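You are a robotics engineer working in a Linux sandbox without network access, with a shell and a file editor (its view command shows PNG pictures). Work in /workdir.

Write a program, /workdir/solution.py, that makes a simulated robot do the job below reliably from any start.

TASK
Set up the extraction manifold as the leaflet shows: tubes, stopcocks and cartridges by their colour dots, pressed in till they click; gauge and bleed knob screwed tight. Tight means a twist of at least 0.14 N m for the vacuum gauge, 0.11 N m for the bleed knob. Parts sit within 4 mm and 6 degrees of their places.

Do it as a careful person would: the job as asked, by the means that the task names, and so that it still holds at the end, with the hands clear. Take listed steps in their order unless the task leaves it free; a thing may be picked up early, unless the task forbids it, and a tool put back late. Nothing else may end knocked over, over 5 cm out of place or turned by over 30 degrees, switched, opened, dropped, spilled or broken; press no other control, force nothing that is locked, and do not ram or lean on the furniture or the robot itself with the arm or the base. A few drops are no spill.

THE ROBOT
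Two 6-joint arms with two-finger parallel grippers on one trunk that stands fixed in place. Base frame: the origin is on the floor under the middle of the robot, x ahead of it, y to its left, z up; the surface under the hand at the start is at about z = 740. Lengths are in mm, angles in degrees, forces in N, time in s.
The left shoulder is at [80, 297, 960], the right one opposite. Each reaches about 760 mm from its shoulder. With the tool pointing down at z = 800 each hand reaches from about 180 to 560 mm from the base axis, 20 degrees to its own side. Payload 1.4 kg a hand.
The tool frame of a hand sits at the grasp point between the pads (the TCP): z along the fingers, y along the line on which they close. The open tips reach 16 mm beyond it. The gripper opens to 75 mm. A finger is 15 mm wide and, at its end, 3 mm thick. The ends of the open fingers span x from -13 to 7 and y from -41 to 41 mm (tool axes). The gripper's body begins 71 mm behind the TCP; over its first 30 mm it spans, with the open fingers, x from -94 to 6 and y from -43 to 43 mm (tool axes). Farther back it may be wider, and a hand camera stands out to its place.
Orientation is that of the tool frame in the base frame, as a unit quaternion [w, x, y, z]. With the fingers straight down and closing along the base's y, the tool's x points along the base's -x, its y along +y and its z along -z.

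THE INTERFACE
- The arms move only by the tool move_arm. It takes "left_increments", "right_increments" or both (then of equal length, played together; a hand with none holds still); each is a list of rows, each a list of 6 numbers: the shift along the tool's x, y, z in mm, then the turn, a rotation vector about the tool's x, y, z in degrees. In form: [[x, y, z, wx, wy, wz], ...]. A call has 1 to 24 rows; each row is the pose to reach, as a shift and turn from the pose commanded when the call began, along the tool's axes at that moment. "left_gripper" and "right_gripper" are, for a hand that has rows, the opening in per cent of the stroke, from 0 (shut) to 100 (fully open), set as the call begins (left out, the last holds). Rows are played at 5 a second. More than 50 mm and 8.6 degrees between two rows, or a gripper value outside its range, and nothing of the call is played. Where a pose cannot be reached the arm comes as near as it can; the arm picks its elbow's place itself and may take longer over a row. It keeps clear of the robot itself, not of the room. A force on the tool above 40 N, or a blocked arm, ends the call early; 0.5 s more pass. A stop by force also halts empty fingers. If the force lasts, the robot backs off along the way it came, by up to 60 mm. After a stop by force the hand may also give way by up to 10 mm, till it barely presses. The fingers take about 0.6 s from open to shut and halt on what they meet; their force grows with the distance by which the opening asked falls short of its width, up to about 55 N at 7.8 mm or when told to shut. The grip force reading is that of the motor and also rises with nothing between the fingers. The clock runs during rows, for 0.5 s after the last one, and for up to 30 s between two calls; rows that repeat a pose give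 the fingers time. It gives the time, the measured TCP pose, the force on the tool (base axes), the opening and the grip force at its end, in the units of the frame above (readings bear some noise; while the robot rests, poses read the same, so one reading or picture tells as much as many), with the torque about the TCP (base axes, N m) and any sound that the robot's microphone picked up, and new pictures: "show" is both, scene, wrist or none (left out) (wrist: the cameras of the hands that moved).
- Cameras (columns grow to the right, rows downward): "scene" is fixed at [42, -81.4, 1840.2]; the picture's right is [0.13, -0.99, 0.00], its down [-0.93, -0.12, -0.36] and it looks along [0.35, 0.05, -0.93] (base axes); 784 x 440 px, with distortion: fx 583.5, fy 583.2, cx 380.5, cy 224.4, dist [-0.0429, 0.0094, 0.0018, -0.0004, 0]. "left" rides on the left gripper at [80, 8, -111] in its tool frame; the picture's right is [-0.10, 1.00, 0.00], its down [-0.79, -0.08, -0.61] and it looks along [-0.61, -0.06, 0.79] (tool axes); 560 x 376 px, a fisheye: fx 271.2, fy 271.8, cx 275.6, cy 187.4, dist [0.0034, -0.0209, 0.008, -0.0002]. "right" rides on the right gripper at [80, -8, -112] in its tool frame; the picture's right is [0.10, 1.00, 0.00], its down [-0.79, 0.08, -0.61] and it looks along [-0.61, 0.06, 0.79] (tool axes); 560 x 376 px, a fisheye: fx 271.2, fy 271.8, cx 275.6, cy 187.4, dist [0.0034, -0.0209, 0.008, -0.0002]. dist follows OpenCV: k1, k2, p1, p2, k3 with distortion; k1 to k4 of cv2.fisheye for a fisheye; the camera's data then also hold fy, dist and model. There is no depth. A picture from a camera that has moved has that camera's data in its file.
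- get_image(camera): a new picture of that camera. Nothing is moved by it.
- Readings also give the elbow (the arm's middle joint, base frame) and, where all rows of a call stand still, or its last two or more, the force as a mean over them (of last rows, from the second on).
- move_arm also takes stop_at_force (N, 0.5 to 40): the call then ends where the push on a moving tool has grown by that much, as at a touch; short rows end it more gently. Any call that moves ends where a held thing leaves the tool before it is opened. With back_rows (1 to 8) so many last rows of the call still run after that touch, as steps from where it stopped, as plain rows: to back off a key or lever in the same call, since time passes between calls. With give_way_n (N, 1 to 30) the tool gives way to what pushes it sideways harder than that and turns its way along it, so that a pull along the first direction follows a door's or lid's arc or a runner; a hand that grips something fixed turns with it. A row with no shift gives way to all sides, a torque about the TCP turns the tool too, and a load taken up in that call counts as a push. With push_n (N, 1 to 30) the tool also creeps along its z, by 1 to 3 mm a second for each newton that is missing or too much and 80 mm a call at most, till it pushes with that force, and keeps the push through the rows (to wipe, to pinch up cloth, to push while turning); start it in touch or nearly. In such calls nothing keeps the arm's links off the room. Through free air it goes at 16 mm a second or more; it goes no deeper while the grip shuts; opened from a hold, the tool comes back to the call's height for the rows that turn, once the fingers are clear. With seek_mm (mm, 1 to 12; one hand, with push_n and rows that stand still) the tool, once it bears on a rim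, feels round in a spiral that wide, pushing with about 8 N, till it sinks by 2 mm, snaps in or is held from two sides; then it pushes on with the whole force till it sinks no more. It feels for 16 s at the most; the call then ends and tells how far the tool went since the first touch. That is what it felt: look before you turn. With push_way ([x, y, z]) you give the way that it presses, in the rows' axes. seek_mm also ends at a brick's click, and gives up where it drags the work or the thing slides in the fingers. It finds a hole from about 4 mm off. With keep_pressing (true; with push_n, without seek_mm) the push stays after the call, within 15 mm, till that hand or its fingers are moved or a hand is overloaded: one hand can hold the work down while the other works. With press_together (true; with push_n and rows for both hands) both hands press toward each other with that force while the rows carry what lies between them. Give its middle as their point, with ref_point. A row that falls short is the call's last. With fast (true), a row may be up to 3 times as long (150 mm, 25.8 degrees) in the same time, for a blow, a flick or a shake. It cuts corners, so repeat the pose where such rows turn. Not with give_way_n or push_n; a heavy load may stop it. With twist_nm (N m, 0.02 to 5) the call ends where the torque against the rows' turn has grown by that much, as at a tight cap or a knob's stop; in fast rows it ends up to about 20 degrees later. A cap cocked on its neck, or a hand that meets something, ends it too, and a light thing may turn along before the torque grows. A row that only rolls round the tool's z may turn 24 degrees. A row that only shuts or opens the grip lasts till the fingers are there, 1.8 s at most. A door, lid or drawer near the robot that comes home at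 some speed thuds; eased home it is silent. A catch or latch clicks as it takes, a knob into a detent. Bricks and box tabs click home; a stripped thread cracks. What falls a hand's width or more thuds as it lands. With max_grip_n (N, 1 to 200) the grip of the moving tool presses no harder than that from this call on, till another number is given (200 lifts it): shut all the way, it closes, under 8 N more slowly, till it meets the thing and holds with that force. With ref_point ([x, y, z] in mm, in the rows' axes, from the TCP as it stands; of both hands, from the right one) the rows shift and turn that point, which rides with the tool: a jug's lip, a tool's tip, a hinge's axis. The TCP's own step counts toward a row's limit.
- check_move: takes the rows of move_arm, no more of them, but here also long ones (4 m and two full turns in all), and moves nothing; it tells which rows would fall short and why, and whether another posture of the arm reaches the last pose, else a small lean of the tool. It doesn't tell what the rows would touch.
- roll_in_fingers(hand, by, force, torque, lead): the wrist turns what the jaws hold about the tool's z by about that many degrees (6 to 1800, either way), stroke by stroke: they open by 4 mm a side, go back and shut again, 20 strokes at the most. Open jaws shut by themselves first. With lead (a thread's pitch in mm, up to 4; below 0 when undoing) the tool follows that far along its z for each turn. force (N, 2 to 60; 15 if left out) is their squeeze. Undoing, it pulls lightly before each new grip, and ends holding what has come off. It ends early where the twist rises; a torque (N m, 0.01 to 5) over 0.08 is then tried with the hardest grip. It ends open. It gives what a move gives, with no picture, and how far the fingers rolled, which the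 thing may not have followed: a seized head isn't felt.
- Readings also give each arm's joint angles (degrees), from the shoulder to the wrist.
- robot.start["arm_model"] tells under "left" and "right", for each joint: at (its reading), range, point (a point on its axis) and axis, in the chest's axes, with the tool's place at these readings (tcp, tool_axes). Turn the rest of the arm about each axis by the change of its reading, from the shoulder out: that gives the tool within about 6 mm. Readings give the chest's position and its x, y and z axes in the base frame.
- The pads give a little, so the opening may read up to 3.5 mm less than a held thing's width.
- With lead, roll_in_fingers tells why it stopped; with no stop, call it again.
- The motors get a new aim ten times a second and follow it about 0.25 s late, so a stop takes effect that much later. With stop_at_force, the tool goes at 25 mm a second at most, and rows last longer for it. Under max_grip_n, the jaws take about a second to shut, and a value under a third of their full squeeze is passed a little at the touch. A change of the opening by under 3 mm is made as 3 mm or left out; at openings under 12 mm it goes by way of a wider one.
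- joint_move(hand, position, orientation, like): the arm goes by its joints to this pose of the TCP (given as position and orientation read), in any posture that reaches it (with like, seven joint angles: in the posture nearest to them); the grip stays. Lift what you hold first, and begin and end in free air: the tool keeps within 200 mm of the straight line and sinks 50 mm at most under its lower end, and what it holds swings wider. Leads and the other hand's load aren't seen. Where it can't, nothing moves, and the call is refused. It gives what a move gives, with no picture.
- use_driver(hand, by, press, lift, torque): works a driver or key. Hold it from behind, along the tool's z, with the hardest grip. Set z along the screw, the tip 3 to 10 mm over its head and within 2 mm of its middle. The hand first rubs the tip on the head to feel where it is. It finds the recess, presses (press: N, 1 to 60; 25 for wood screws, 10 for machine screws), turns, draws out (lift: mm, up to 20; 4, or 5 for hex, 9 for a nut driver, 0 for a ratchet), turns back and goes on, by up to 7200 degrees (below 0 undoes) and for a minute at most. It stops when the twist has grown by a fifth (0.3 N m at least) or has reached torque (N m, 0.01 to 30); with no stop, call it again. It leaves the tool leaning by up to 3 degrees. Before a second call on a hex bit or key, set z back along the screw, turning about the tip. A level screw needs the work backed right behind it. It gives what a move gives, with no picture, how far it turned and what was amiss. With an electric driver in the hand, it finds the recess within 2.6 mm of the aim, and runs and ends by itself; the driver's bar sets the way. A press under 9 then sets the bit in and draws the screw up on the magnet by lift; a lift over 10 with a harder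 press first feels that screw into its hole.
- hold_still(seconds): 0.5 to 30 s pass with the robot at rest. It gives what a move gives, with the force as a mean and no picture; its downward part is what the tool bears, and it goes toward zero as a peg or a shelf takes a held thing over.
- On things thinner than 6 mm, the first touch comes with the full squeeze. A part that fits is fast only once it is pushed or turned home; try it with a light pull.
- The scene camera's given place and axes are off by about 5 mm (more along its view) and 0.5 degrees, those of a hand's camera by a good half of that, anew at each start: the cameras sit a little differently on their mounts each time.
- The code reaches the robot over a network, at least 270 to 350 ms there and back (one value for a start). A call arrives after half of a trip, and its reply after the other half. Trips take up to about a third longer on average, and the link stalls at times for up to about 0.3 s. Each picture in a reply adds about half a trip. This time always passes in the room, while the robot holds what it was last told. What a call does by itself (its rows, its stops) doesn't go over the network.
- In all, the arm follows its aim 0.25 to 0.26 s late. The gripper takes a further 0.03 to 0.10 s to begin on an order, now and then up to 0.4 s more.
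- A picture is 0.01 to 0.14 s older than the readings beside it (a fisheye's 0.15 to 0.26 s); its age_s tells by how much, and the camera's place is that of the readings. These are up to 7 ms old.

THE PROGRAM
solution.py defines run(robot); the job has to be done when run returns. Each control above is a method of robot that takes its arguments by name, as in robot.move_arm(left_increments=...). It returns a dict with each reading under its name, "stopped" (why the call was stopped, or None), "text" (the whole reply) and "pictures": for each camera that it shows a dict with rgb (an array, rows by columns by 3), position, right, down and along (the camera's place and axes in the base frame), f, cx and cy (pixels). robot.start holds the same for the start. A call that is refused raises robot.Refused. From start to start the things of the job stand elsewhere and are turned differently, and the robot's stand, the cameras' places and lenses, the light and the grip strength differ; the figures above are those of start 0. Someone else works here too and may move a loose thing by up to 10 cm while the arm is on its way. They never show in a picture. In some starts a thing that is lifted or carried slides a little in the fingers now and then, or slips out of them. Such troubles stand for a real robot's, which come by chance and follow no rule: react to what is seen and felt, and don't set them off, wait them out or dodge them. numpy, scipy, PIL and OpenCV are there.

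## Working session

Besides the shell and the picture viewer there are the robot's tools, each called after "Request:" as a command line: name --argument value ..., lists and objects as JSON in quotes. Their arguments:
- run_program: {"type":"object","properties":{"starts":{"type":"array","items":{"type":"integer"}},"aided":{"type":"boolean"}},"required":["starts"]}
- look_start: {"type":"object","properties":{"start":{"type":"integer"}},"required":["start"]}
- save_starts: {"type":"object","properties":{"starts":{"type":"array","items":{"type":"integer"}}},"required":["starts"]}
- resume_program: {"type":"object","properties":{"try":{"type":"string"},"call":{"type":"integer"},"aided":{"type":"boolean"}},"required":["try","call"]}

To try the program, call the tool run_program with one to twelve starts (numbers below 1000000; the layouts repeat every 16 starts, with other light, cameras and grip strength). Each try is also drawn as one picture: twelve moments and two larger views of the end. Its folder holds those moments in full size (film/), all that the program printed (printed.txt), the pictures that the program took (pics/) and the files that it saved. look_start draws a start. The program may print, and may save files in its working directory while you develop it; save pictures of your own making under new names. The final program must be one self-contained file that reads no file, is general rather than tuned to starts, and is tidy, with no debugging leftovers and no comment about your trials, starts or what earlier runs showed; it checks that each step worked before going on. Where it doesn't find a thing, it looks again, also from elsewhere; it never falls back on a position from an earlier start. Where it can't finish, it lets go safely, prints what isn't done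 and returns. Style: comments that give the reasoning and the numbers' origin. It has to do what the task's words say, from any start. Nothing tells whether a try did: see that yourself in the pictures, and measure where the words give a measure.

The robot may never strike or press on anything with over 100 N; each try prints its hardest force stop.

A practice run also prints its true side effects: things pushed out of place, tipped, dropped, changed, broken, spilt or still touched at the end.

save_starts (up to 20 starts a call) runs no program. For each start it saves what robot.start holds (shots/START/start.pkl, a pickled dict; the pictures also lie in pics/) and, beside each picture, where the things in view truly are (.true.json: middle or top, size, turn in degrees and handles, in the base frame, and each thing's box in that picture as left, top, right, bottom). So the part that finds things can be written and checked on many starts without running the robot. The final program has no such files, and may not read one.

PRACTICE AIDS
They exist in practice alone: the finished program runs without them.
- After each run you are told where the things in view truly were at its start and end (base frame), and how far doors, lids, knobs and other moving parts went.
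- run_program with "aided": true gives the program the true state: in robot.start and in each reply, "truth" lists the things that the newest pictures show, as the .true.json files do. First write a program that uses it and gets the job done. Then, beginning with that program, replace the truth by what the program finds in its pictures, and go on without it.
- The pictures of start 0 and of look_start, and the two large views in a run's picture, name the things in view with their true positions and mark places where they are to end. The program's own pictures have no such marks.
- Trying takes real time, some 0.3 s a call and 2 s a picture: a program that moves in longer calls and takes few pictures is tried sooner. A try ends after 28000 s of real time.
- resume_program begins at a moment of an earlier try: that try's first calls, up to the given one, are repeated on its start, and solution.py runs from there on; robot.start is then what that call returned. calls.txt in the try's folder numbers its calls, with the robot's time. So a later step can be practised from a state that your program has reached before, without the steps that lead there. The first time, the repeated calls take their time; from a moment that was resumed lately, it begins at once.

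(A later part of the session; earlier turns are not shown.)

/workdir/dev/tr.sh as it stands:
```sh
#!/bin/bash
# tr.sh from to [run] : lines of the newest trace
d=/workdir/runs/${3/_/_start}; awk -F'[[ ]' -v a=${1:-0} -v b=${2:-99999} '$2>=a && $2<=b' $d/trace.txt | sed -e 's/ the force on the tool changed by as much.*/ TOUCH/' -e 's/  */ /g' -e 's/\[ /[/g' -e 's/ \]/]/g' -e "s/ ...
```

```bash
cd /workdir; cat src/f_plan.py
```

```text
# ---------------------------------------------------------------- planning grips

# Round parts: the width between the pads, the width to open for, and places to hold them: the
# height in the part, how far beyond the TCP it lies (the tips end at 16), and a cost.
ROUND_GRIPS = {'tube': (16, 16, ((90, 7, 0), (93, 9, 1), (70, 5, 2), (88, 11, 3), (50, 11, 4), (75, 13, 6))),
               'cartridge': (15.6, 21, ((45, 6, 0), (36, 8, 1), (70, 4, 4), (45, 11, 3), (58, 11, 4), (25, 11, 4),
                                        (45, 13, 6), (68, 13, 7))),
               'stopcock': (12, 12, ((29, 7, 0), (31, 11, 3), (32, 13, 6), (31, 14.5, 8), (31, 16, 11))),
               'plug': (11.4, 11.4, ((20, 9, 0), (21, 12, 3), (17, 14, 6), (17, 16, 9))),
               'gauge': (42, 42, ((30, 4, 0), (30, 9, 1), (37, 4, 2), (34, 11, 3))),
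               'knob': (26, 26, ((22, 8, 0), (25, 9, 1), (22, 11, 2), (18, 11, 3)))}
# The fingers open by twice the hand's usual miss on each side, at the least.
SLACK = 3.0
# Costs rank plans by their risk: an easy carry has about 7, and a stop on the way adds this much.
STOPOVER = 12.0


@functools.cache
def grips(kind):
    """All grips on a kind of thing, each with the tool's pose in the thing's frame.

    Grips that end in the same hold share their key: those that differ by a spin of a round thing,
    and those that are tilted against the lid's bar, which squares itself to the pads.
    """
    if kind == 'rack':
        rows = [(azimuth, lean, 0, 0, 97, 4, width, width + 8, 8 * (width > 6) + abs(lean - 15) / 30)
                for azimuth, width in ((90, 6), (270, 6), (0, 30), (180, 30)) for lean in range(-60, 76, 5)]
    elif kind == 'lid':
        rows = [(azimuth, lean, tilt, x, 32 + tip_drop(lean, 9) + 0.28 * abs(tilt), 9, 24, 34 - abs(tilt) / 2.5,
                 (x / 12) ** 2 + abs(lean) / 15 + abs(tilt))
                for azimuth in (0, 180) for lean in range(-20, 56, 5) for x in (0, -12, 12, -24, 24) for tilt in (0, -7, 7, -14, 14)]
    else:
        width, span, places = ROUND_GRIPS[kind]
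        # A stopcock has ten flats, and may turn in the fingers unless two of them meet the pads.
        rows = [(azimuth, lean, tilt, 0, height, beyond, width, span + abs(tilt) / 3,
                 cost + min(abs(lean - 20) / 15, 4) + abs(tilt) / 4)
                for lean in range(-180, 180, 5) for height, beyond, cost in places
                for tilt in (range(-30, 31, 10) if kind in VALVE_HOLES and abs(lean) < 75
                             else (0, -13, 13) if kind in ('tube', 'cartridge') and beyond > 12 else [0])
                for azimuth in range(0, 360, 36 if kind == 'stopcock' else 10)]
    azimuth, lean, tilt, x, height, beyond, width, span, cost = np.array(rows, float).T
    axes = turn(2, azimuth) @ turn(0, tilt) @ turn(1, 180 - lean)
    key = np.arange(len(rows)) // (36 if kind in SPINNING else 5 if kind == 'lid' else 1)
    return SimpleNamespace(frame=pose(np.column_stack([x, 0 * x, height]), axes) @ pose(np.outer(-beyond, EZ)),
                           lean=lean, tilt=tilt, height=height, firm=beyond <= 12, width=width, span=span, cost=cost, key=key)


def tip_drop(lean, beyond):
    """How far the tips' lowest corner is under a point on the tool's axis."""
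    return 7.5 * abs(np.sin(np.radians(lean))) + (16 - beyond) * np.cos(np.radians(lean))


def clearance(hand, joints, gap, solids, load=None, within=25.0):
    """How far the arm, and the balls of its load in the tool's frame, are from the solids."""
    frames = links(hand, joints)
    parts = [(frames[6], part) for part in (*hand_balls(hand, round(gap)), load) if part is not None]
    for T, part in parts + [(frames[k], part) for k, part in ARM_BALLS.items()]:
        gaps = solids.distance(apply(T, part[:, :3]), max(within, 0) + part[:, 3].max() + 1)
        within = min(within, (gaps - part[:, 3]).min())
    return within


def rough_clearance(hand, poses, gaps, solids):
    """The same for many tool poses at once, from the hand's corners alone."""
    corners = [(7.5, 2.7, 16), (-7, 2.7, 16), (7.5, 13, -24), (-39, 13, -24), (-23, 6.5, -4), (-58, 26, -47), (7.5, 26, -47)]
    fixed = [(x, y, z, 3) for x in (-94, -44, 6) for y in (-43, 0, 43) for z in (-62, -92) if x == -94 or y and z == -62]
    fixed = np.array(fixed + [(-OFFSET, 0, -180, 38), (84, -8 * SIDE[hand], -117, 26)])
    fingers = corners + np.outer(gaps / 2, EY)[:, None]
    points = np.concatenate([fingers, fingers * (1, -1, 1), np.tile(fixed[:, :3], (len(poses), 1, 1))], 1)
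    points = points @ poses[:, :3, :3].transpose(0, 2, 1) + poses[:, None, :3, 3]
    radii = np.r_[np.zeros(2 * len(corners)), fixed[:, 3]]
    return np.min([(solids.distance(points[:, some].reshape(-1, 3), 8 + radii[some].max()).reshape(len(poses), -1)
                    - radii[some]).min(1) for some in (radii < 5, radii > 5)], 0).clip(max=8)


def strain(joints):
    """A cost for postures near the joints' ends; the last 8 degrees may be needed to make up for the arm's error."""
    twisted, left = np.abs(joints[..., 5]) + np.abs(joints[..., 4] - 90), leeway(joints)
    return (4 * np.maximum(0, 1 - left / 20) ** 2 + np.maximum(0, 8 - left)).sum(-1) + twisted / 60


def tightness(room):
    return 20 / (np.maximum(room, -1.9) + 2)


class Site:
    """A pose in which a thing is taken or put, and the grips that a hand can use there.

    The pose is given in the frame of the seat, if there is one; the thing sits `depth` deep in it.
    With `slide` it is let go so much higher, and goes the rest of the way down its hole by itself.
    """

    def __init__(self, world, thing, seat, local, depth=0.0, slide=0):
        self.thing, self.seat, self.slide = thing, seat, slide
        self.local, self.depth = raised(local, slide), depth - slide
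        self.at, self.lift = self.place(), max(depth + 15, 30)
        self.others, self.own = world.obstacles([thing]), Solids(thing.solids(self.at))
        self.table, self.bad_luck, self.guesses, self.checked = grips(thing.kind), world.bad_luck, {}, {}
        self.usable = self.table.firm | (seat is not world.lid)
        # A valve part is turned by so much before it is let go of, so the hand needs room for that.
        self.twist = 20 * (seat is world.tank and thing.kind in VALVE_HOLES)
        if thing is world.lid and self.at[2, 2] > 0.997:
            self.usable = self.table.tilt == 0

    def place(self):
        return self.local if self.seat is None else self.seat.pose @ self.local

    def hover(self, frame):
        """The height over a grip from which the tips are well above the thing."""
        return max(self.lift, self.own.high[:, 2].max() + 14 - apply(self.at @ frame, (0, 0, 16))[2])

    def awkward(self, poses):
        return 8 * np.abs(poses[..., 2, 1]) + self.bad_luck(poses)

    def guess(self, hand):
        """A hopeful cost of each grip, from the joints and the hand's corners."""
        if hand not in self.guesses:
            _, slope, rise = (self.at[2, :3] @ self.table.frame[:, :3, :3]).T
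            some = np.flatnonzero((rise < -0.25) & (np.abs(slope) < 0.52) & self.usable)
            poses = self.at @ self.table.frame[some]
            low, high = posture(hand, poses), posture(hand, raised(poses, self.lift))
            able = np.minimum(leeway(low), leeway(high)).min(1) > 3
            some, costs = some[able], np.full(len(slope), np.inf)
            if len(some):
                room = rough_clearance(hand, poses[able], self.table.span[some] + 2 * SLACK, self.others)
                costs[some] = (np.where(room > 0.8, tightness(room), np.inf) + strain(low[able]) + strain(high[able]) / 2
                               + self.awkward(poses[able]) + self.table.cost[some] / 2)
            costs = costs.reshape(self.table.key[-1] + 1, -1)
            self.guesses[hand] = np.maximum(costs, np.roll(costs, self.twist // 10, 1))
        return self.guesses[hand]

    def cost(self, hand, frame, gap, least=0.8):
        """The cost of the open hand's way straight down to a grip; endless if it has less room than asked."""
        heights = [height for height in (0, 8, 18, 30, 50, 75, 100) if height < self.hover(frame) - 4]
        way = posture(hand, pose(np.outer(heights + [self.hover(frame)], EZ)) @ self.at @ frame)
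        room = 8.0 if leeway(way).min() > 1.5 + least else -np.inf
        for joints in way:
            if room < least or clearance(hand, joints, gap, self.own, within=2) < least:
                return np.inf
            room = clearance(hand, joints, gap, self.others, within=room)
        cost = tightness(room) + strain(way[0]) + strain(way[-1]) / 2 + self.awkward(self.at @ frame)
        if self.seat is None:
            eye = apply(links(hand, way[-1])[6], camera_place(hand))
            cost += 3 * screened((self.own.low.min(0) + self.own.high.max(0))[None] / 2, eye, self.others, -2, 25)[0]
        return cost if room >= least else np.inf

    def best(self, hand, key):
        """The cost and number of the best grip with this key."""
        if (hand, key) not in self.checked:
            guesses, best = self.guess(hand)[key], (np.inf, 0)
            for k in np.argsort(guesses)[:8]:
                if guesses[k] < best[0] - 0.5:
                    number = key * len(guesses) + k
                    cost = self.cost(hand, self.table.frame[number], self.table.span[number] + 2 * SLACK)
                    best = min(best, (cost + self.table.cost[number] / 2, number))
            self.checked[hand, key] = best
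        return self.checked[hand, key]

    def opening(self, hand, frame, span):
        """As wide as the fingers can open here without coming much nearer to anything."""
        narrow = self.cost(hand, frame, span + 2 * SLACK, -1.5)
        wider = [span + 2 * slack for slack in (8, 6, 4.5)]
        return next((gap for gap in wider if self.cost(hand, frame, gap, -1.5) < narrow + 0.7), span + 2 * SLACK)

    def spin_for(self, hand, hold, span):
        """The cost and the spin of the best way to put the thing here as it now lies in the hand."""
        spins = spun(2, np.arange(0, 360 if self.thing.kind in SPINNING else 1, 5.0))
        poses = self.at @ spins @ inverse(hold)
        joints, gap, best = posture(hand, poses), span + 2 * SLACK, (np.inf, 0)
        guesses = (tightness(rough_clearance(hand, poses, np.full(len(poses), gap), self.others)) + 1.5 * strain(joints)
                   + self.awkward(poses) + np.where(leeway(joints).min(1) > 0, 0, np.inf))
        guesses = np.maximum(guesses, np.roll(guesses, self.twist // 5))
        for k in np.argsort(guesses):
            if guesses[k] < best[0] - 0.3:
                best = min(best, (max(self.cost(hand, spins[j] @ inverse(hold), gap, -1.5) for j in {k, k - self.twist // 5}), k))
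        return best[0], spins[best[1]]


def transfer(start, end):
    """The best way to carry a thing from one site to another in one grip: cost, hand, grip's number."""
    guesses = np.array([start.guess(hand).min(1) + end.guess(hand).min(1) for hand in HANDS])
    best = np.inf, HANDS[0], 0
    for count, cell in enumerate(np.argsort(guesses, axis=None)[:120]):
        # The longer the search has gone on, the more a grip must promise to be worth a check.
        if guesses.flat[cell] >= best[0] - count / 8:
            break
        hand, key = HANDS[cell // guesses.shape[1]], cell % guesses.shape[1]
        cost, number = start.best(hand, key)
        if cost < best[0]:
            best = min(best, (cost + end.best(hand, key)[0], hand, number))
    return best


def rough_grip(site):
    """Any pinch at all of a small thing that no proper grip reaches: hand, tool's pose in the thing, opening."""
    solids, ranked = site.thing.solids(site.at), []
    azimuth, lean, tilt, aside, beyond = np.array(list(itertools.product(
        range(0, 360, 10), range(-45, 76, 8), range(-40, 41, 10), (0, -4, 4), (5, 9, 13))), float).T
    axes, middle = turn(2, azimuth) @ turn(0, tilt) @ turn(1, 180 - lean), solids[0][0][:3, 3]
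    reach = axes[:, :, 1] @ (skin(solids)[:, :3] - middle).T
    gaps = np.minimum(np.ptp(reach, axis=1) + 2 * SLACK, STROKE)
    poses = pose(middle) @ pose(axes=axes) @ pose(np.column_stack([aside, (reach.min(1) + reach.max(1)) / 2, -beyond]))
    # Closing pads turn a thing square to themselves, unless they meet it nearly end on.
    costs = 12 * (axes[:, :, 1] @ site.at[:3, 2]) ** 2 + np.abs(aside) + beyond ** 2 / 20 + site.awkward(poses)
    for hand in HANDS:
        joints = posture(hand, poses)
        some = np.flatnonzero(np.minimum(leeway(joints), leeway(posture(hand, raised(poses, site.lift)))).min(1) > 2)
        room = rough_clearance(hand, poses[some], gaps[some], site.others) if len(some) else np.zeros(0)
        ranked += [(cost, hand, k) for cost, k, free in zip(costs[some] + tightness(room) + strain(joints[some]), some, room) if free > 0]
    for _, hand, k in sorted(ranked)[:1500]:
        if np.isfinite(site.cost(hand, inverse(site.at) @ poses[k], gaps[k], 0)):
            return hand, inverse(site.at) @ poses[k], gaps[k]
    raise Impasse(f'no hand gets at the {site.thing.name}')


def best_stroke(site):
    """The grip from which a hand turns a valve part farthest: hand, tool's pose in the part, angle."""
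    table, ranked = site.table, []
    usable = (table.lean % 10 == 0) & (np.abs(table.lean - 15) < 50) & (table.tilt == 0)
    for hand, key in itertools.product(HANDS, np.unique(table.key[usable & np.isin(table.height, (25, 30))])):
        costs, frames = site.guess(hand)[key].copy(), table.frame[table.key == key]
        gap = table.span[table.key == key][0] + 2 * SLACK
        for k in np.flatnonzero(np.isfinite(costs)):
            if clearance(hand, posture(hand, site.at @ frames[k]), gap, site.others, within=5) < 3.5:
                costs[k] = np.inf
        for k in np.flatnonzero(np.isfinite(costs)):
            worst = np.maximum.accumulate(costs[k - np.arange(15)])
            # Gripping and letting go take as long as turning by 60 degrees and back.
            merits = 100 * np.arange(15) / (np.arange(15) + 6) - 1.5 * worst - 20 * frames[k][2, 0] ** 2
            ranked.append((merits.max(), hand, frames[k], gap, 10 * merits.argmax()))
    for _, hand, frame_, gap, angle in sorted(ranked, key=lambda entry: -entry[0]):
        if angle >= 20 and np.isfinite([site.cost(hand, spun(2, -a) @ frame_, gap) for a in (0, angle)]).all():
            return hand, frame_, angle
    raise Trouble(f'no hand can turn the {site.thing.name}')


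# ---------------------------------------------------------------- planning ways

# All joints but the first, with the hand drawn in and high over everything on the bench.
TUCKED = (5, 100, 55, 90, 0)


def cheapest_chain(costs, true_cost, rounds):
    """The cheapest chain from node 0 to node 1. The costs are hopes: only promising legs are checked."""
    checked = set()
    for _ in range(rounds):
        before = dijkstra(costs, indices=1, return_predecessors=True)[1]
        if before[0] < 0:
            break
        chain = [0]
        while chain[-1] != 1:
            chain.append(before[chain[-1]])
        fresh = [leg for leg in zip(chain, chain[1:]) if leg not in checked]
        if not fresh:
            return chain
        for leg in fresh:
            checked.add(leg)
            costs[leg] = costs[leg[::-1]] = true_cost(*leg)
            if np.isinf(costs[leg]):
                break
    return None


def bench_room(world, thing):
    """A function that tells how far points of the bench are from other things and from its edges."""
    cells = np.stack(np.meshgrid(np.arange(*AREA[0], 4.0), np.arange(*AREA[1], 4.0), BENCH, indexing='ij'), -1)[:, :, 0]
    solids = Solids([s for t in world.placed([thing]) for s in t.solids()])
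    room = np.min([solids.distance(cells.reshape(-1, 3) + height * EZ, 70) for height in (5, 25)], 0)
    # The bench is known to reach a little beyond where things stood on it.
    inside = np.minimum(cells[..., :2] - world.borders[0], world.borders[1] - cells[..., :2]).min(-1)
    room = np.minimum(room.reshape(cells.shape[:2]), np.minimum(inside + 40, cells[..., 0] - 195))

    def lookup(points):
        index = np.clip(np.rint((points[..., :2] - cells[0, 0, :2]) / 4).astype(int), 0, np.array(room.shape) - 1)
        return room[index[..., 0], index[..., 1]]

    return lookup


def footprint(thing, at):
    points = skin(thing.solids(at))[:, :2]
    return points[np.unique(np.rint(points / 12), axis=0, return_index=True)[1]]


def free_holes(world, thing):
    """Sites in the tray's holes in which nothing else stands.

    The rack's holes count only for a tube that fell: one that is pulled out tends to lift the rack.
    """
    rows = {'tube': ('tube', 'cartridge'), 'cartridge': ('tube', 'cartridge'), 'stopcock': ('stopcock',), 'plug': ('stopcock',)}
    holes = [(world.tray, (x, *TRAY_ROWS[row][:2]), TRAY_TOP) for row in rows.get(thing.kind, ())
             for x in TRAY_X[:5 + (row == 'stopcock')]]
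    holes += [(world.rack, (x, 0, 4), RACK_TOP) for x in PORTS.values() if thing.kind == 'tube' and thing.astray]
    taken = np.array([t.pose[:3, 3] for t in world.placed([thing])])
    return [Site(world, thing, seat, spun(2, angle, place), rim - place[2]) for seat, place, rim in holes
            if np.linalg.norm(taken - apply(seat.pose, place), axis=1).min() > 10
            for angle in ([0] if thing.kind in SPINNING else range(0, 360, 90))]


def free_spots(world, thing):
    """Sites on the open bench: handy for the one arm, for the other, for both, and near the thing."""
    room, sites = bench_room(world, thing), []
    spots = np.stack(np.meshgrid(np.arange(220, 600, 15.0), np.arange(-600, 600, 15.0), BENCH), -1).reshape(-1, 3)
    awkward = [np.abs(np.linalg.norm((spots - shoulder(hand))[:, :2], axis=1) - 360) for hand in HANDS]
    wishes = awkward + [2 * np.maximum(*awkward), np.minimum(*awkward) + np.linalg.norm(spots - thing.pose[:3, 3], axis=1)]
    for rest in RESTS.get(thing.kind, [pose()])[:2]:
        for angle in [0] if thing.kind in SPINNING and rest[2, 2] > 0.9 else range(0, 360, 30):
            free = room(spots[:, None, :2] + footprint(thing, spun(2, angle) @ rest)).min(1)
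            for k in {np.argmin(wish + np.abs(spots[:, 1]) / 10 + 3000 / np.maximum(free, 0.1)) for wish in wishes}:
                if free[k] > 12:
                    sites.append(Site(world, thing, None, spun(2, angle, spots[k]) @ rest))
    return sites


def route(world, start, goals):
    """The first leg of the best chain of carries to one of the goals: hand, grip's number, site."""
    legs = {}

    def true_cost(a, b):
        if b != 1 and (a, b) not in legs:
            legs[a, b] = transfer(sites[a], sites[b])
        return costs[a, b] if b == 1 else legs[a, b][0] + STOPOVER

    # Node 1 stands for all goals. Stopovers are only looked at if no single carry is good enough.
    for stopovers in (False, True):
        sites = [start, start] + goals
        if stopovers:
            sites += free_holes(world, start.thing) + (free_spots(world, start.thing) if start.seat is None else [])
        guesses = np.array([np.concatenate([site.guess(hand).min(1) for hand in HANDS]) for site in sites])
        costs = np.array([(guesses + row).min(1) for row in guesses]) + STOPOVER
        costs[1] = costs[:, 1] = [1 + site.slide / 4 if site in goals else np.inf for site in sites]
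        chain = cheapest_chain(costs, true_cost, 40)
        if chain and (stopovers or legs[0, chain[1]][0] < STOPOVER + 10):
            return *legs[0, chain[1]][1:], sites[chain[1]]
    return None


def drag_grips():
    """Ways to pull the lid along the bench: the tool's pose in the lid, whether it hooks, a cost."""
    for azimuth, x, lean, tilt in itertools.product((0, 180), (0, -45, 45, -95, 95), range(-20, 51, 10), (0, -12, 12, -22, 22)):
        axes = turn(2, azimuth) @ turn(0, tilt) @ turn(1, 180 - lean)
        place = x, 0, 31.5 + tip_drop(lean, 9) + 0.28 * abs(tilt)
        yield pose(place, axes) @ pose((0, 0, -9)), False, abs(x) / 30 + abs(lean) / 15 + abs(tilt) / 2
    # Open fingers hook behind the bar with the corners on the camera's side, which reaches farthest.
    for azimuth, x, lean in itertools.product((90, -90), (0, -20, 20), range(0, 56, 5)):
        corner = x, np.sign(azimuth) * (17 + 9 * np.tan(np.radians(lean))), 33
        yield tool_pose(corner, azimuth, lean) @ pose((-7.5, 0, -16)), True, 1 + abs(x) / 10 + (lean / 16) ** 2


def best_drag(world, site):
    """A straight pull that brings the lid nearest to easy reach: hand, tool's pose in it, hook, shift."""
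    room, foot = bench_room(world, site.thing), footprint(site.thing, site.at)
    least = min(10, room(foot).min() - 3)
    grid = np.stack(np.meshgrid(*[np.arange(-30, 31)] * 2, 0, indexing='ij'), -1)[:, :, 0]
    shifts = 10 * grid @ site.at[:3, :3].T
    free = room(shifts[:, :, None, :2] + foot).min(2) > least
    radius = np.min([np.linalg.norm((site.at[:3, 3] + shifts - shoulder(hand))[..., :2], axis=2) for hand in HANDS], 0)
    # What is left to do from each place; a place that only leads on to a good one counts as good too.
    left = np.where(free, np.maximum(radius - 420, 0), np.inf)
    for size in [(1, 3), (3, 1)] * 40:
        left = np.where(free, np.minimum(left, minimum_filter(left, size) + 2), np.inf)
    rays = np.arange(1, 26)[:, None] * spokes(24)[:, None]
    cells = tuple(np.rint(rays[..., k] + 30).astype(int) for k in (0, 1))
    shifts, gains, ranked = 10 * rays @ site.at[:3, :3].T, left[30, 30] - left[cells], []
    for hand, (frame_, hook, cost) in itertools.product(HANDS, drag_grips()):
        gap = 60 if hook else 32
        if leeway(posture(hand, site.at @ frame_)).min() > 3 and np.isfinite(site.cost(hand, frame_, gap, 0.5)):
            joints = posture(hand, pose(shifts) @ site.at @ frame_)
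            able = free[cells] & (leeway(joints).min(2) > 3)
            if hook:
                able &= unit(rays) @ unit(frame_[:3, 0] * (1, 1, 0)) > 0.95
            # A pull that misses the lid's middle tends to turn it.
            lever = np.abs(np.cross(frame_[:3, 3], unit(rays))[..., 2])
            merits = np.where(np.logical_and.accumulate(able, 1), gains, -np.inf)
            for ray, k in enumerate(merits.argmax(1)):
                if merits[ray, k] > 3:
                    ranked.append((merits[ray, k] - 5 * cost - lever[ray, k] / 3, hand, frame_, hook, gap, shifts[ray, k]))
    for _, hand, frame_, hook, gap, shift in sorted(ranked, key=lambda entry: -entry[0]):
        way = posture(hand, pose(np.outer(np.linspace(0, 1, 12), shift)) @ site.at @ frame_)
        if all(clearance(hand, joints, gap, site.others, within=4) > 3 for joints in way):
            return hand, frame_, hook, shift
    return None


def sweep(hand, start, end):
    """About how far the hand's outermost points go, and how far it turns, between two postures."""
    tools = [links(hand, start + (end - start) * share)[6] for share in np.linspace(0, 1, 5)]
    corners = np.array([apply(T, [(0, 0, 16), (100, 0, -120), (-90, 0, -70)]) for T in tools])
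    return (4 * np.linalg.norm(np.diff(corners, axis=0), axis=2).max(),
            4 * max(apart(A, B)[1] for A, B in zip(tools, tools[1:])))


def harm_of_a_fall(world, thing, hold):
    """A function of tool poses: how bad it is if the thing falls there. Worst is high up or over the tank."""
    large = [t for t in world.placed([world.leaflet]) if t.kind not in RESTS or t.seat]
    T, half, _ = block((-118, 118), (-45, 45), (0, TANK_RIM))
    solids = Solids(FURNITURE[:2] + [s for t in large for s in t.solids()] + [(world.tank.pose @ T, half, 0)])
    cells = np.moveaxis(np.mgrid[0:1000:8, -1000:1000:8], 0, -1)
    heights = maximum_filter(solids.top(cells) - BENCH, 7 if thing.kind in RESTS else 3)
    own = Solids(thing.solids(pose()))
    corners = apply(hold, list(itertools.product(*zip(own.low.min(0), own.high.max(0)))))

    def harm(poses):
        points = corners @ np.swapaxes(poses[..., :3, :3], -1, -2) + poses[..., None, :3, 3]
        index = np.clip(np.rint((points[..., :2] - cells[0, 0]) / 8).astype(int), 0, np.array(heights.shape) - 1)
        return 1.5 * ((points[..., 2].min(-1) - BENCH) / 100) ** 2 + heights[index[..., 0], index[..., 1]].max(-1) / 25

    return harm


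def find_way(hand, start, end, gap, solids, opening=None, load=None, harm=None):
    """Postures that lead from one to the other in straight joint moves, clear of the solids.

    The shortest chain through a few postures above both ends is tried; a leg that comes too near
    to something is struck out. The margin shrinks toward the ends, to what they have themselves.
    The fingers take their new opening as the last leg begins. A load goes low over the open bench
    where it can, as a person would carry glassware.
    """
    def room(joints, gaps):
        return min(clearance(hand, joints, some, solids, load, 50) for some in gaps)

    def spare(joints, gaps):
        place = links(hand, joints)[6][:3, 3]
        return room(joints, gaps) - min(margin, *[own - 1 + growth * np.linalg.norm(place - T[:3, 3]) for T, own in ends])

    def true_cost(a, b):
        length, share = sweep(hand, vias[a], vias[b])[0] + 1, 0.0
        while share < 1:
            gaps = [gap] if b != 1 or opening is None else [opening] + [gap] * bool(share * length < 60)
            free = spare(vias[a] + (vias[b] - vias[a]) * share, gaps)
            if free < 0:
                return np.inf
            share += max(free, 5) / length
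        return costs[a, b]

    ends = [(links(hand, joints)[6], room(joints, [some])) for joints, some in ((start, gap), (end, opening or gap))]
    high, low = [np.r_[joints[0], TUCKED] for joints in (start, end)], []
    for (T, _), height, back in itertools.product(ends, (35, 70, 120, 180, 250), (0, 0.6, 1.5)):
        inward = unit((shoulder(hand) - T[:3, 3]) * (1, 1, 0))
        high.append(posture(hand, pose(height * (EZ + back * inward)) @ T))
    lowest, highest = sorted(T[2, 3] + 15 for T, _ in ends)
    for share, level, radius in itertools.product((0, 0.5, 1), (lowest, highest + 10), (80, 170)) if harm else ():
        T = links(hand, start + (end - start) * share)[6]
        low += list(posture(hand, pose(radius * spokes(8, share) + (level - T[2, 3]) * EZ) @ T))
    random = np.random.default_rng(0)
    for nodes, margin, growth, extra in [(high + low, 22, 0.12, 0)] * bool(low) + [(high, 22, 0.12, 0), (high, 12, 0.12, 1), (high, 5, 0.02, 2)]:
        vias = np.vstack([nodes] + [nodes + random.normal(0, (6, 6, 6, 15, 15, 25), np.shape(nodes)) for _ in range(extra)])
        vias = np.vstack([start, end] + [via for via in np.clip(vias, LIMITS[:, 0] + 4, LIMITS[:, 1] - 4) if spare(via, [gap]) > 0])
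        costs = np.linalg.norm((vias[:, None] - vias) * (8, 8, 7, 4, 3, 2), axis=2) + 30
        if harm:
            poses = links(hand, np.moveaxis(np.linspace(vias[:, None], vias[None], 9), -1, 0))[6]
            harms = harm(poses)
            costs += 100 + (np.linalg.norm(np.diff(poses[..., :3, 3], axis=0), axis=-1) * (harms[1:] + harms[:-1]) / 2).sum(0)
        chain = cheapest_chain(costs, true_cost, 400)
        if chain:
            return vias[chain]
    raise Trouble('there is no free way for the arm')
```

View /workdir/v/a.png

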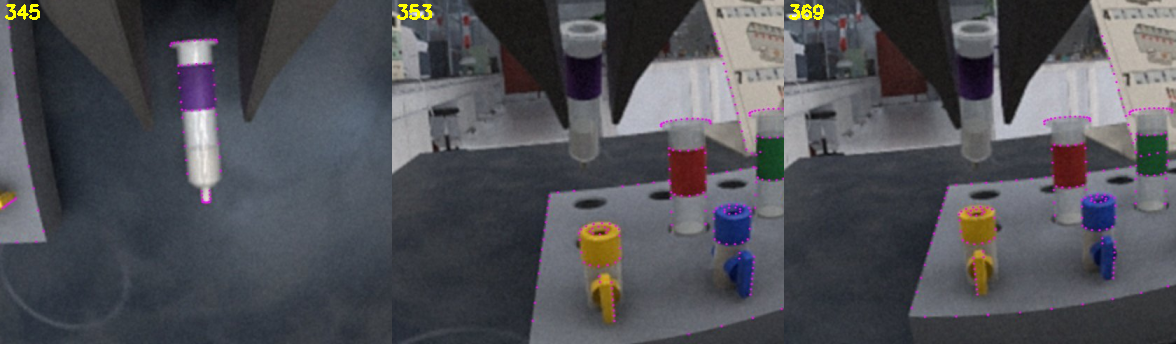

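```bash
cd /workdir/dev; W=200 ./st.sh 336 375 036_126; cat ../src/d_arm.py
```

```text
[336] l 4 e [0.7 -0.6 4.3] 0.2 at [340.5 282.6 761.2] F [-0.9 0.3 0.3] T [-3 3 1] gap 14.4 {S: 6}  TOUCH
[336] offset [0.8 -0.3 0.3]
[336] offset [0.8 -0.3 0.3]
[336] >> release off [0.8 -0.3 0.3] tilt 0.2
[336] offset [0.8 -0.3 0.3]
[337] l 1 e [-0.4 0.2 -0.2] 0.2 at [339.6 282.5 761.] F [-0.2 -0.2 -0.1] T [-1 1 0] gap 37.4 {o37.0}
[338] l 4 e [0.1 -0.1 -1.6] 0.1 at [339.8 282.7 789.6] F [-0.2 -0.4 0.3] T [-1 -2 1] gap 37.4 
[338] >> seize purple cartridge@bench[340.8 325.6 747.3] left lean50 tilt0 h45
[339] l 4 e [0.4 0.2 -0.5] 0.0 at [340.2 282.8 824.] F [0.8 0.2 -0.6] T [3 -2 0] gap 37.4 
[340] l 23 e [0. 0.2 0.8] 0.4 at [299.4 289.7 812.5] F [-0.7 0.6 0.8] T [-6 -1 3] gap 37.4 
[341] l 16 e [-0.5 0. 0.6] 0.3 at [340.4 274. 823.7] F [0.7 -0.9 -0.4] T [2 5 0] gap 37.4 
[342] l 4 e [-0.6 -0.1 0.1] 0.2 at [340.2 273.9 788.2] F [-0.4 -0.2 1.5] T [1 -1 0] gap 37.4 {o37.0}
[343] look l d [1.1 1.6 0.3 0.1 -0. 0.1] tray:308/83 purple_cartridge:52/98
[344] l 3 e [1.4 -0.6 -0.2] 0.1 at [339.4 273.5 775.8] F [-0.1 0. -0.1] T [0 -1 0] gap 37.4 
[345] look l d [-0.1 -0. -0. 0. -0. 0.] tray:287/84 purple_cartridge:52/98
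[346] l 5 e [-1.7 1. 0.] 0.3 at [336.2 275.1 758.1] F [0.3 0. 1.2] T [2 2 1] gap 37.4 {S: 6}
[347] l 1 e [-1.7 1.2 0.] 0.5 at [336.2 275.3 758.1] F [-0.2 0.9 0.2] T [0 1 2] gap 17.4 {G: 200, o0.0}
[348] l 4 e [1.4 -0.3 -0.6] 0.2 at [337.6 274.9 787.4] F [-0.6 -0.1 0.] T [-1 2 -2] gap 17.4 
[348] >> put purple cartridge@tray[-105. 0. 4.]
[349] l 10 e [-0.3 -1.2 -0.9] 0.4 at [337.3 443.6 801.6] F [0.3 -0.8 0.2] T [0 0 0] gap 17.2 
[350] l 23 e [-2.4 2.1 -0.1] 0.5 at [404.6 381.2 843.4] F [1.4 0.4 0.4] T [-1 3 -5] gap 17.2 
[351] l 6 e [-0.2 0.8 -0.4] 0.6 at [416.9 369.8 860.5] F [-0.8 0.2 1.4] T [0 1 1] gap 17.2 
[352] l 6 e [1. -2.5 -0.7] 0.2 at [474.7 310.2 835.2] F [-2. 1. 0.1] T [-1 2 -2] gap 17.2 
[353] look l d [0.5 0.2 -0.4 -0.1 0. 0.1] tray:287/73 leaflet:42/70 HELD?
[354] l 1 e [0.3 1.8 1.4] 0.1 at [474.2 314.2 834.3] F [0.2 -0.6 1.8] T [0 4 2] gap 17.2 
[355] look l d [-1.1 -0. -0.8 0. -0.1 -0.] tray:285/73 leaflet:45/71 HELD?
[356] l 4 e [-1.2 -0.7 1.1] 0.1 at [472.8 311.9 827.6] F [-0.3 0.2 0.6] T [0 -1 -1] gap 17.2 {S: 8}
[357] l 2 e [-0.5 -0.1 0.4] 0.1 at [473.5 312.4 824.4] F [-0.8 0.6 0.8] T [1 -1 3] gap 17.2 {S: 8}
[357] offset [-0.5 -0. 29.4]
[358] l 17 e [1.5 1.1 22.4] 0.8 at [475.5 313.6 813.2] F [0.8 -0.1 -0.2] T [0 3 -1] gap 17.2 {S: 6}  TOUCH
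[359] l 12 e [14.1 1. 20.3] 4.5 at [488.7 313.8 810.1] F [-0.6 0.4 -0.4] T [2 -4 1] gap 17.2 {S: 11}  TOUCH
[359] offset [18.6 1.4 16.]
[359] offset [18.6 1.4 16.]
[360] l 5 e [9.2 -1.4 -2.7] 2.9 at [498.5 312.7 830.7] F [-0.5 0.4 0.1] T [-1 2 -1] gap 17.2 
[361] l 8 e [0.4 -0.7 -0.3] 0.2 at [474.4 311.9 832.6] F [0.4 0.5 -0.6] T [4 2 2] gap 17.2 
[362] look l d [7.3 2.9 -3.9 -0.3 0.1 -0.4] tray:299/74 leaflet:39/67 HELD?
[363] l 7 e [-0.7 -0.7 1.4] 0.2 at [477.4 316.6 827.8] F [-1.9 0. 0.9] T [3 0 4] gap 17.2 {S: 8}
[364] l 2 e [0.1 -0.5 -0.8] 0.2 at [478.1 316.8 823.2] F [-0.1 0. 0.6] T [-2 4 2] gap 17.2 {S: 8}
[364] offset [0.1 -0.4 28.2]
[365] l 17 e [2.2 1.2 19.7] 0.4 at [479.9 318.4 810.4] F [-0.7 0. 0.5] T [-2 -2 3] gap 17.2 {S: 6}  TOUCH
[366] l 10 e [11.9 0.8 15.2] 3.9 at [490.8 318.3 804.8] F [-1.7 -0.3 7.9] T [0 -16 0] gap 17.2 {S: 11}
[366] offset [16.2 1.1 10.6]
[366] offset [16.2 1.1 10.6]
[367] l 6 e [-1. 0.6 -2.6] 0.5 at [489.8 317.8 831.8] F [-0.3 0.3 -1.] T [3 -1 2] gap 17.2 
[368] l 4 e [0.1 -1. 1.1] 0.4 at [478.2 316.3 834.] F [0.5 -0.1 -0.6] T [-4 -2 -1] gap 17.2 
[369] look l d [4. 0.9 -4.5 -0.2 0.1 -0.3] tray:291/71 leaflet:41/63 HELD?
[370] l 9 e [-0.2 -0.1 1.3] 0.3 at [486. 320.6 827.7] F [-1.4 0.1 0.] T [-2 2 3] gap 17.2 {S: 8}
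[371] l 2 e [-0.4 -0.1 -0.9] 0.3 at [485.8 320.6 823.1] F [-1.6 -0.1 -0.5] T [5 -4 3] gap 17.2 {S: 8}
[371] offset [1.1 -0.3 28.2]
[372] l 17 e [4.8 -0.5 19.] 0.9 at [490.6 320.4 809.5] F [-0.3 -0.2 -0.8] T [-2 1 1] gap 17.2 {S: 6}  TOUCH
[373] l 10 e [9.3 1.4 15.] 3.5 at [496.1 322.4 804.6] F [-3.1 0.3 8.2] T [-3 -16 -1] gap 17.2 {S: 11}
[373] offset [14.6 1.6 10.3]
[373] offset [14.6 1.6 10.3]
[374] l 6 e [-3. -0.1 -1.9] 1.0 at [492.9 321.9 832.8] F [0.8 0.4 -0.6] T [-5 -2 0] gap 17.2 
[375] l 3 e [-0. 1.5 0.5] 0.2 at [484.6 322.2 833.4] F [0.9 0.5 -1.] T [3 -4 -4] gap 17.2 
# ---------------------------------------------------------------- the arm and its shape

# Lengths and ranges as in robot.start['arm_model'], without the third joint, which is fixed.
SIDE = {'left': -1.0, 'right': 1.0}
UPPER_ARM, FOREARM, WRIST, HAND, OFFSET = 264.0, (245.0, 60.0), 74.0, 166.3, 44.0
RANGES = np.array([[-148, 173], [-88, 118], [2, 175], [-88, 88], [2, 178], [-118, 118]]) + (0.3, -0.3)
# Plans keep inside these: the elbow and the wrist's yaw stop short of the postures in which they lose
# a direction, and the roll short of its end by what its reading may be off.
LIMITS = np.array([[-148, 173], [-88, 118], [28, 175], [-88, 88], [12, 168], [-115, 115.0]])
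STROKE, PAD_GIVE = 75.0, 4.0
# How hard each joint pulls toward its aim, in N m a radian, from pressing on fixed things.
STIFFNESS = np.array([400, 400, 350, 15, 10, 10])
# The play of the first joint to either side, from pictures taken after moves in both directions.
PLAY = 0.13


def shoulder(hand):
    return np.array([60, -300 * SIDE[hand], 960])


def camera_place(hand):
    return np.array([84, -8 * SIDE[hand], -117])


def links(hand, joints):
    """The frame after each joint, and the tool's."""
    side = SIDE[hand]
    return list(itertools.accumulate([
        spun(2, side * joints[0], shoulder(hand)), spun(1, joints[1], (20, 0, 0)),
        spun(1, joints[2] - 90, (0, 0, UPPER_ARM)), spun(1, joints[3], (FOREARM[0], 0, FOREARM[1])),
        spun(2, side * (90 - joints[4]), (WRIST, 0, 0)), spun(0, side * joints[5]),
        spun(1, 90, (HAND, 0, -OFFSET))], np.matmul))


def posture(hand, T):
    """Joint angles for one tool pose or many, elbow up. Out of reach, the elbow comes out all but straight."""
    side = SIDE[hand]
    x, y, z = np.moveaxis(T[..., :3, 3] - HAND * T[..., :3, 2] - OFFSET * T[..., :3, 0] - shoulder(hand), -1, 0)
    swing = np.arctan2(y, x)
    axes = turn(2, -np.degrees(swing)) @ T[..., :3, :3]
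    yaw = np.arcsin(np.clip(axes[..., 1, 2], -1, 1))
    pitch = np.arctan2(-axes[..., 2, 2], axes[..., 0, 2])
    roll = np.arctan2(axes[..., 1, 0], axes[..., 1, 1])
    out, up = np.hypot(x, y) - 20 - WRIST * np.cos(pitch), z + WRIST * np.sin(pitch)
    fore = np.hypot(*FOREARM)
    bend = np.arccos(np.clip((out ** 2 + up ** 2 - UPPER_ARM ** 2 - fore ** 2) / (2 * UPPER_ARM * fore), -1, 0.99))
    lift = np.arctan2(out, up) - np.arctan2(fore * np.sin(bend), UPPER_ARM + fore * np.cos(bend))
    elbow = bend + np.arctan2(*FOREARM[::-1])
    angles = side * swing, lift, elbow, pitch - lift - elbow + np.pi / 2, np.pi / 2 - side * yaw, side * roll
    return np.degrees(np.stack(angles, -1))


def leeway(joints):
    """How far each joint is from the nearer end of its range."""
    return np.minimum(joints - LIMITS[:, 0], LIMITS[:, 1] - joints)


def joint_slopes(hand, joints):
    """How the tool shifts and turns, in its own axes, for a degree of each joint."""
    frames = links(hand, joints)
    axes = np.array([frame_[:3, k] for frame_, k in zip(frames, (2, 1, 1, 1, 2, 0))])
    axes[[0, 4, 5]] *= SIDE[hand] * np.array([[1], [-1], [1]])
    levers = frames[6][:3, 3] - np.array([frame_[:3, 3] for frame_ in frames[:6]])
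    return np.hstack([np.radians(np.cross(axes, levers)) @ frames[6][:3, :3], axes @ frames[6][:3, :3]]).T


def stretch(hand, joints, wrench):
    """How far beyond its angle each joint has to aim for a force and a torque (N mm) in the tool's axes."""
    return np.degrees(np.r_[np.degrees(wrench[:3]), wrench[3:]] @ joint_slopes(hand, joints) / 1000 / STIFFNESS)


def straining(hand, T, force, point):
    """The aim at which a tool that is held at T pushes with a force, given in the base's axes, on a point."""
    joints, force = posture(hand, T), T[:3, :3].T @ force
    return links(hand, joints + stretch(hand, joints, np.r_[force, np.cross(point, force)]))[6]


def within_a_row(step):
    """A row may be 50 mm and 8.6 degrees from the one before."""
    return step / max(1, np.linalg.norm(step[:3]) / 49, np.linalg.norm(step[3:]) / 8.4)


def finger_points():
    """The skin of a finger from its pad at y = 0, as the other hand's camera showed it: a wedge."""
    points = []
    for z in (16, 13, 10, 6, 2, -2, -7, -12, -18, -24, -30, -36, -43, -50, -56, -62):
        far = np.interp(z, (-62, -47, 16), (-94, -58, -7))
        thick = np.interp(z, (-46, -35, -24, -4, 16), (26, 19, 13, 6.5, 2.7))
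        xs = np.linspace(far, 7.5, int((7.5 - far) / (4 if z > -10 else 7)) + 2)
        points += [(x, y, z) for x in xs for y in (0, thick)]
        points += [(x, y, z) for x in (far, 7.5) for y in np.arange(5, thick - 2, 6)]
    return np.array(points)


def finger_outline():
    """The open fingers' outline as their own camera sees it: slanted back, outer side, tip."""
    edges = []
    for side in (1, -1):
        for start, end, inward, step in (((-8.9, 37.35, 12), (-41.4, 37.35, -36), EY, 3),
                                         ((8.4, 38.7, 12), (8.5, 43.5, -15), -EY, 2.5),
                                         ((8.5, 43.5, -15), (8.7, 55.7, -45), -EY, 2.5),
                                         ((5.6, 38.1, 16), (5.6, 39.4, 16), -EX - EZ, 1)):
            mirror = np.array([1, side, 1])
            edges.append(line(mirror * start, mirror * end, mirror * inward, -LIGHT, step, least=-1))
    return np.vstack(edges)


def box_points(x, y, z, step):
    axes = [np.linspace(low, high, int((high - low) / step) + 2) for low, high in (x, y, z)]
    points = np.stack(np.meshgrid(*axes), -1).reshape(-1, 3)
    return points[((points == points.min(0)) | (points == points.max(0))).any(1)]


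def balls(start, end, radius):
    count = int(np.linalg.norm(np.subtract(end, start)) / radius * 1.5) + 1
    return np.column_stack([np.linspace(start, end, count), np.full(count, radius)])


FINGER = finger_points()
BODY = box_points((-94, 6), (-43, 43), (-92, -62), 11)
# The forearm and the wrist's motors, in the frames of their links.
ARM_BALLS = {2: np.vstack([balls((0, 0, 0), (60, 0, 60), 50), balls((60, 0, 60), (245, 0, 60), 45)]),
             3: np.vstack([balls((10, 0, 0), (74, 0, 0), 42), balls((68, 0, 40), (68, 0, 72), 42)])}


def skin(solids):
    """Points on the surface of these solids, as balls without a radius."""
    parts = []
    for T, half, rounded in solids:
        points = box_points(*zip(-half, half), 12 if half.max() > 60 else 7)
        if rounded:
            points[:, :2] *= rounded / np.maximum(np.hypot(*points[:, :2].T), rounded)[:, None]
        parts.append(apply(T, points))
    return np.pad(np.vstack(parts), ((0, 0), (0, 1)))


@functools.cache
def hand_balls(hand, gap):
    """The hand as small and large balls; the small ones grow away from the tips, whose place is known best."""
    points = np.vstack([FINGER + (0, gap / 2, 0), FINGER * (1, -1, 1) - (0, gap / 2, 0), BODY])
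    camera = camera_place(hand)
    return (np.column_stack([points, np.clip((6 - points[:, 2]) * 0.04, 0, 4)]),
            np.vstack([balls((-OFFSET, 0, -110), (-OFFSET, 0, -180), 38), balls((-10, 0, -117), camera, 11),
                       balls(camera, camera, 26)]))
```

```bash
cd /workdir/dev; cat st.sh; cat t110.py; ls ../runs | tail -30
```

```text
#!/bin/bash
# st.sh from to run : compact move lines (at, F, T, gap)
W=400 ./tr.sh $1 $2 $3 | sed -E -e 's/ [0-9]+s\]/]/' -e 's/ d \[[^]]*\] err/ e/' -e 's/max_grip_n/G/; s/stop_at_force/S/; s/open: /o/' -e 's/stopped in row [0-9]+ \([a-z]+ hand\)://' -e 's/ sp \[[^]]*\]//' | cut -c1-${W:-150}
# per put: number of tries
import glob,re,sys,collections
for f in sorted(glob.glob(f'/workdir/runs/{sys.argv[1]}*/trace.txt')):
    L=open(f).read().split('\n'); on=None; out=[]
    for l in L:
        m=re.search(r'>> put (.*?)@(\w+)',l)
        if m: on=m.group(1)+'@'+m.group(2); n=0; k=l.split()[0]
        elif on and '] look' in l: n+=1
        elif on and ('>> release' in l or 'TROUBLE' in l):
            if n>2: out.append(f'{k}] {on} {n-1}')
            on=None
    print(f.split('/')[3],'; '.join(out))
033_start6
033_start7
033_start89
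034_start100
034_start101
034_start103
034_start104
034_start105
034_start106
034_start109
034_start110
034_start111
034_start97
034_start98
034_start99
035_start56
035_start88
035_start99
036_start102
036_start107
036_start108
036_start115
036_start116
036_start120
036_start121
036_start122
036_start126
036_start131
036_start136
036_start96
```

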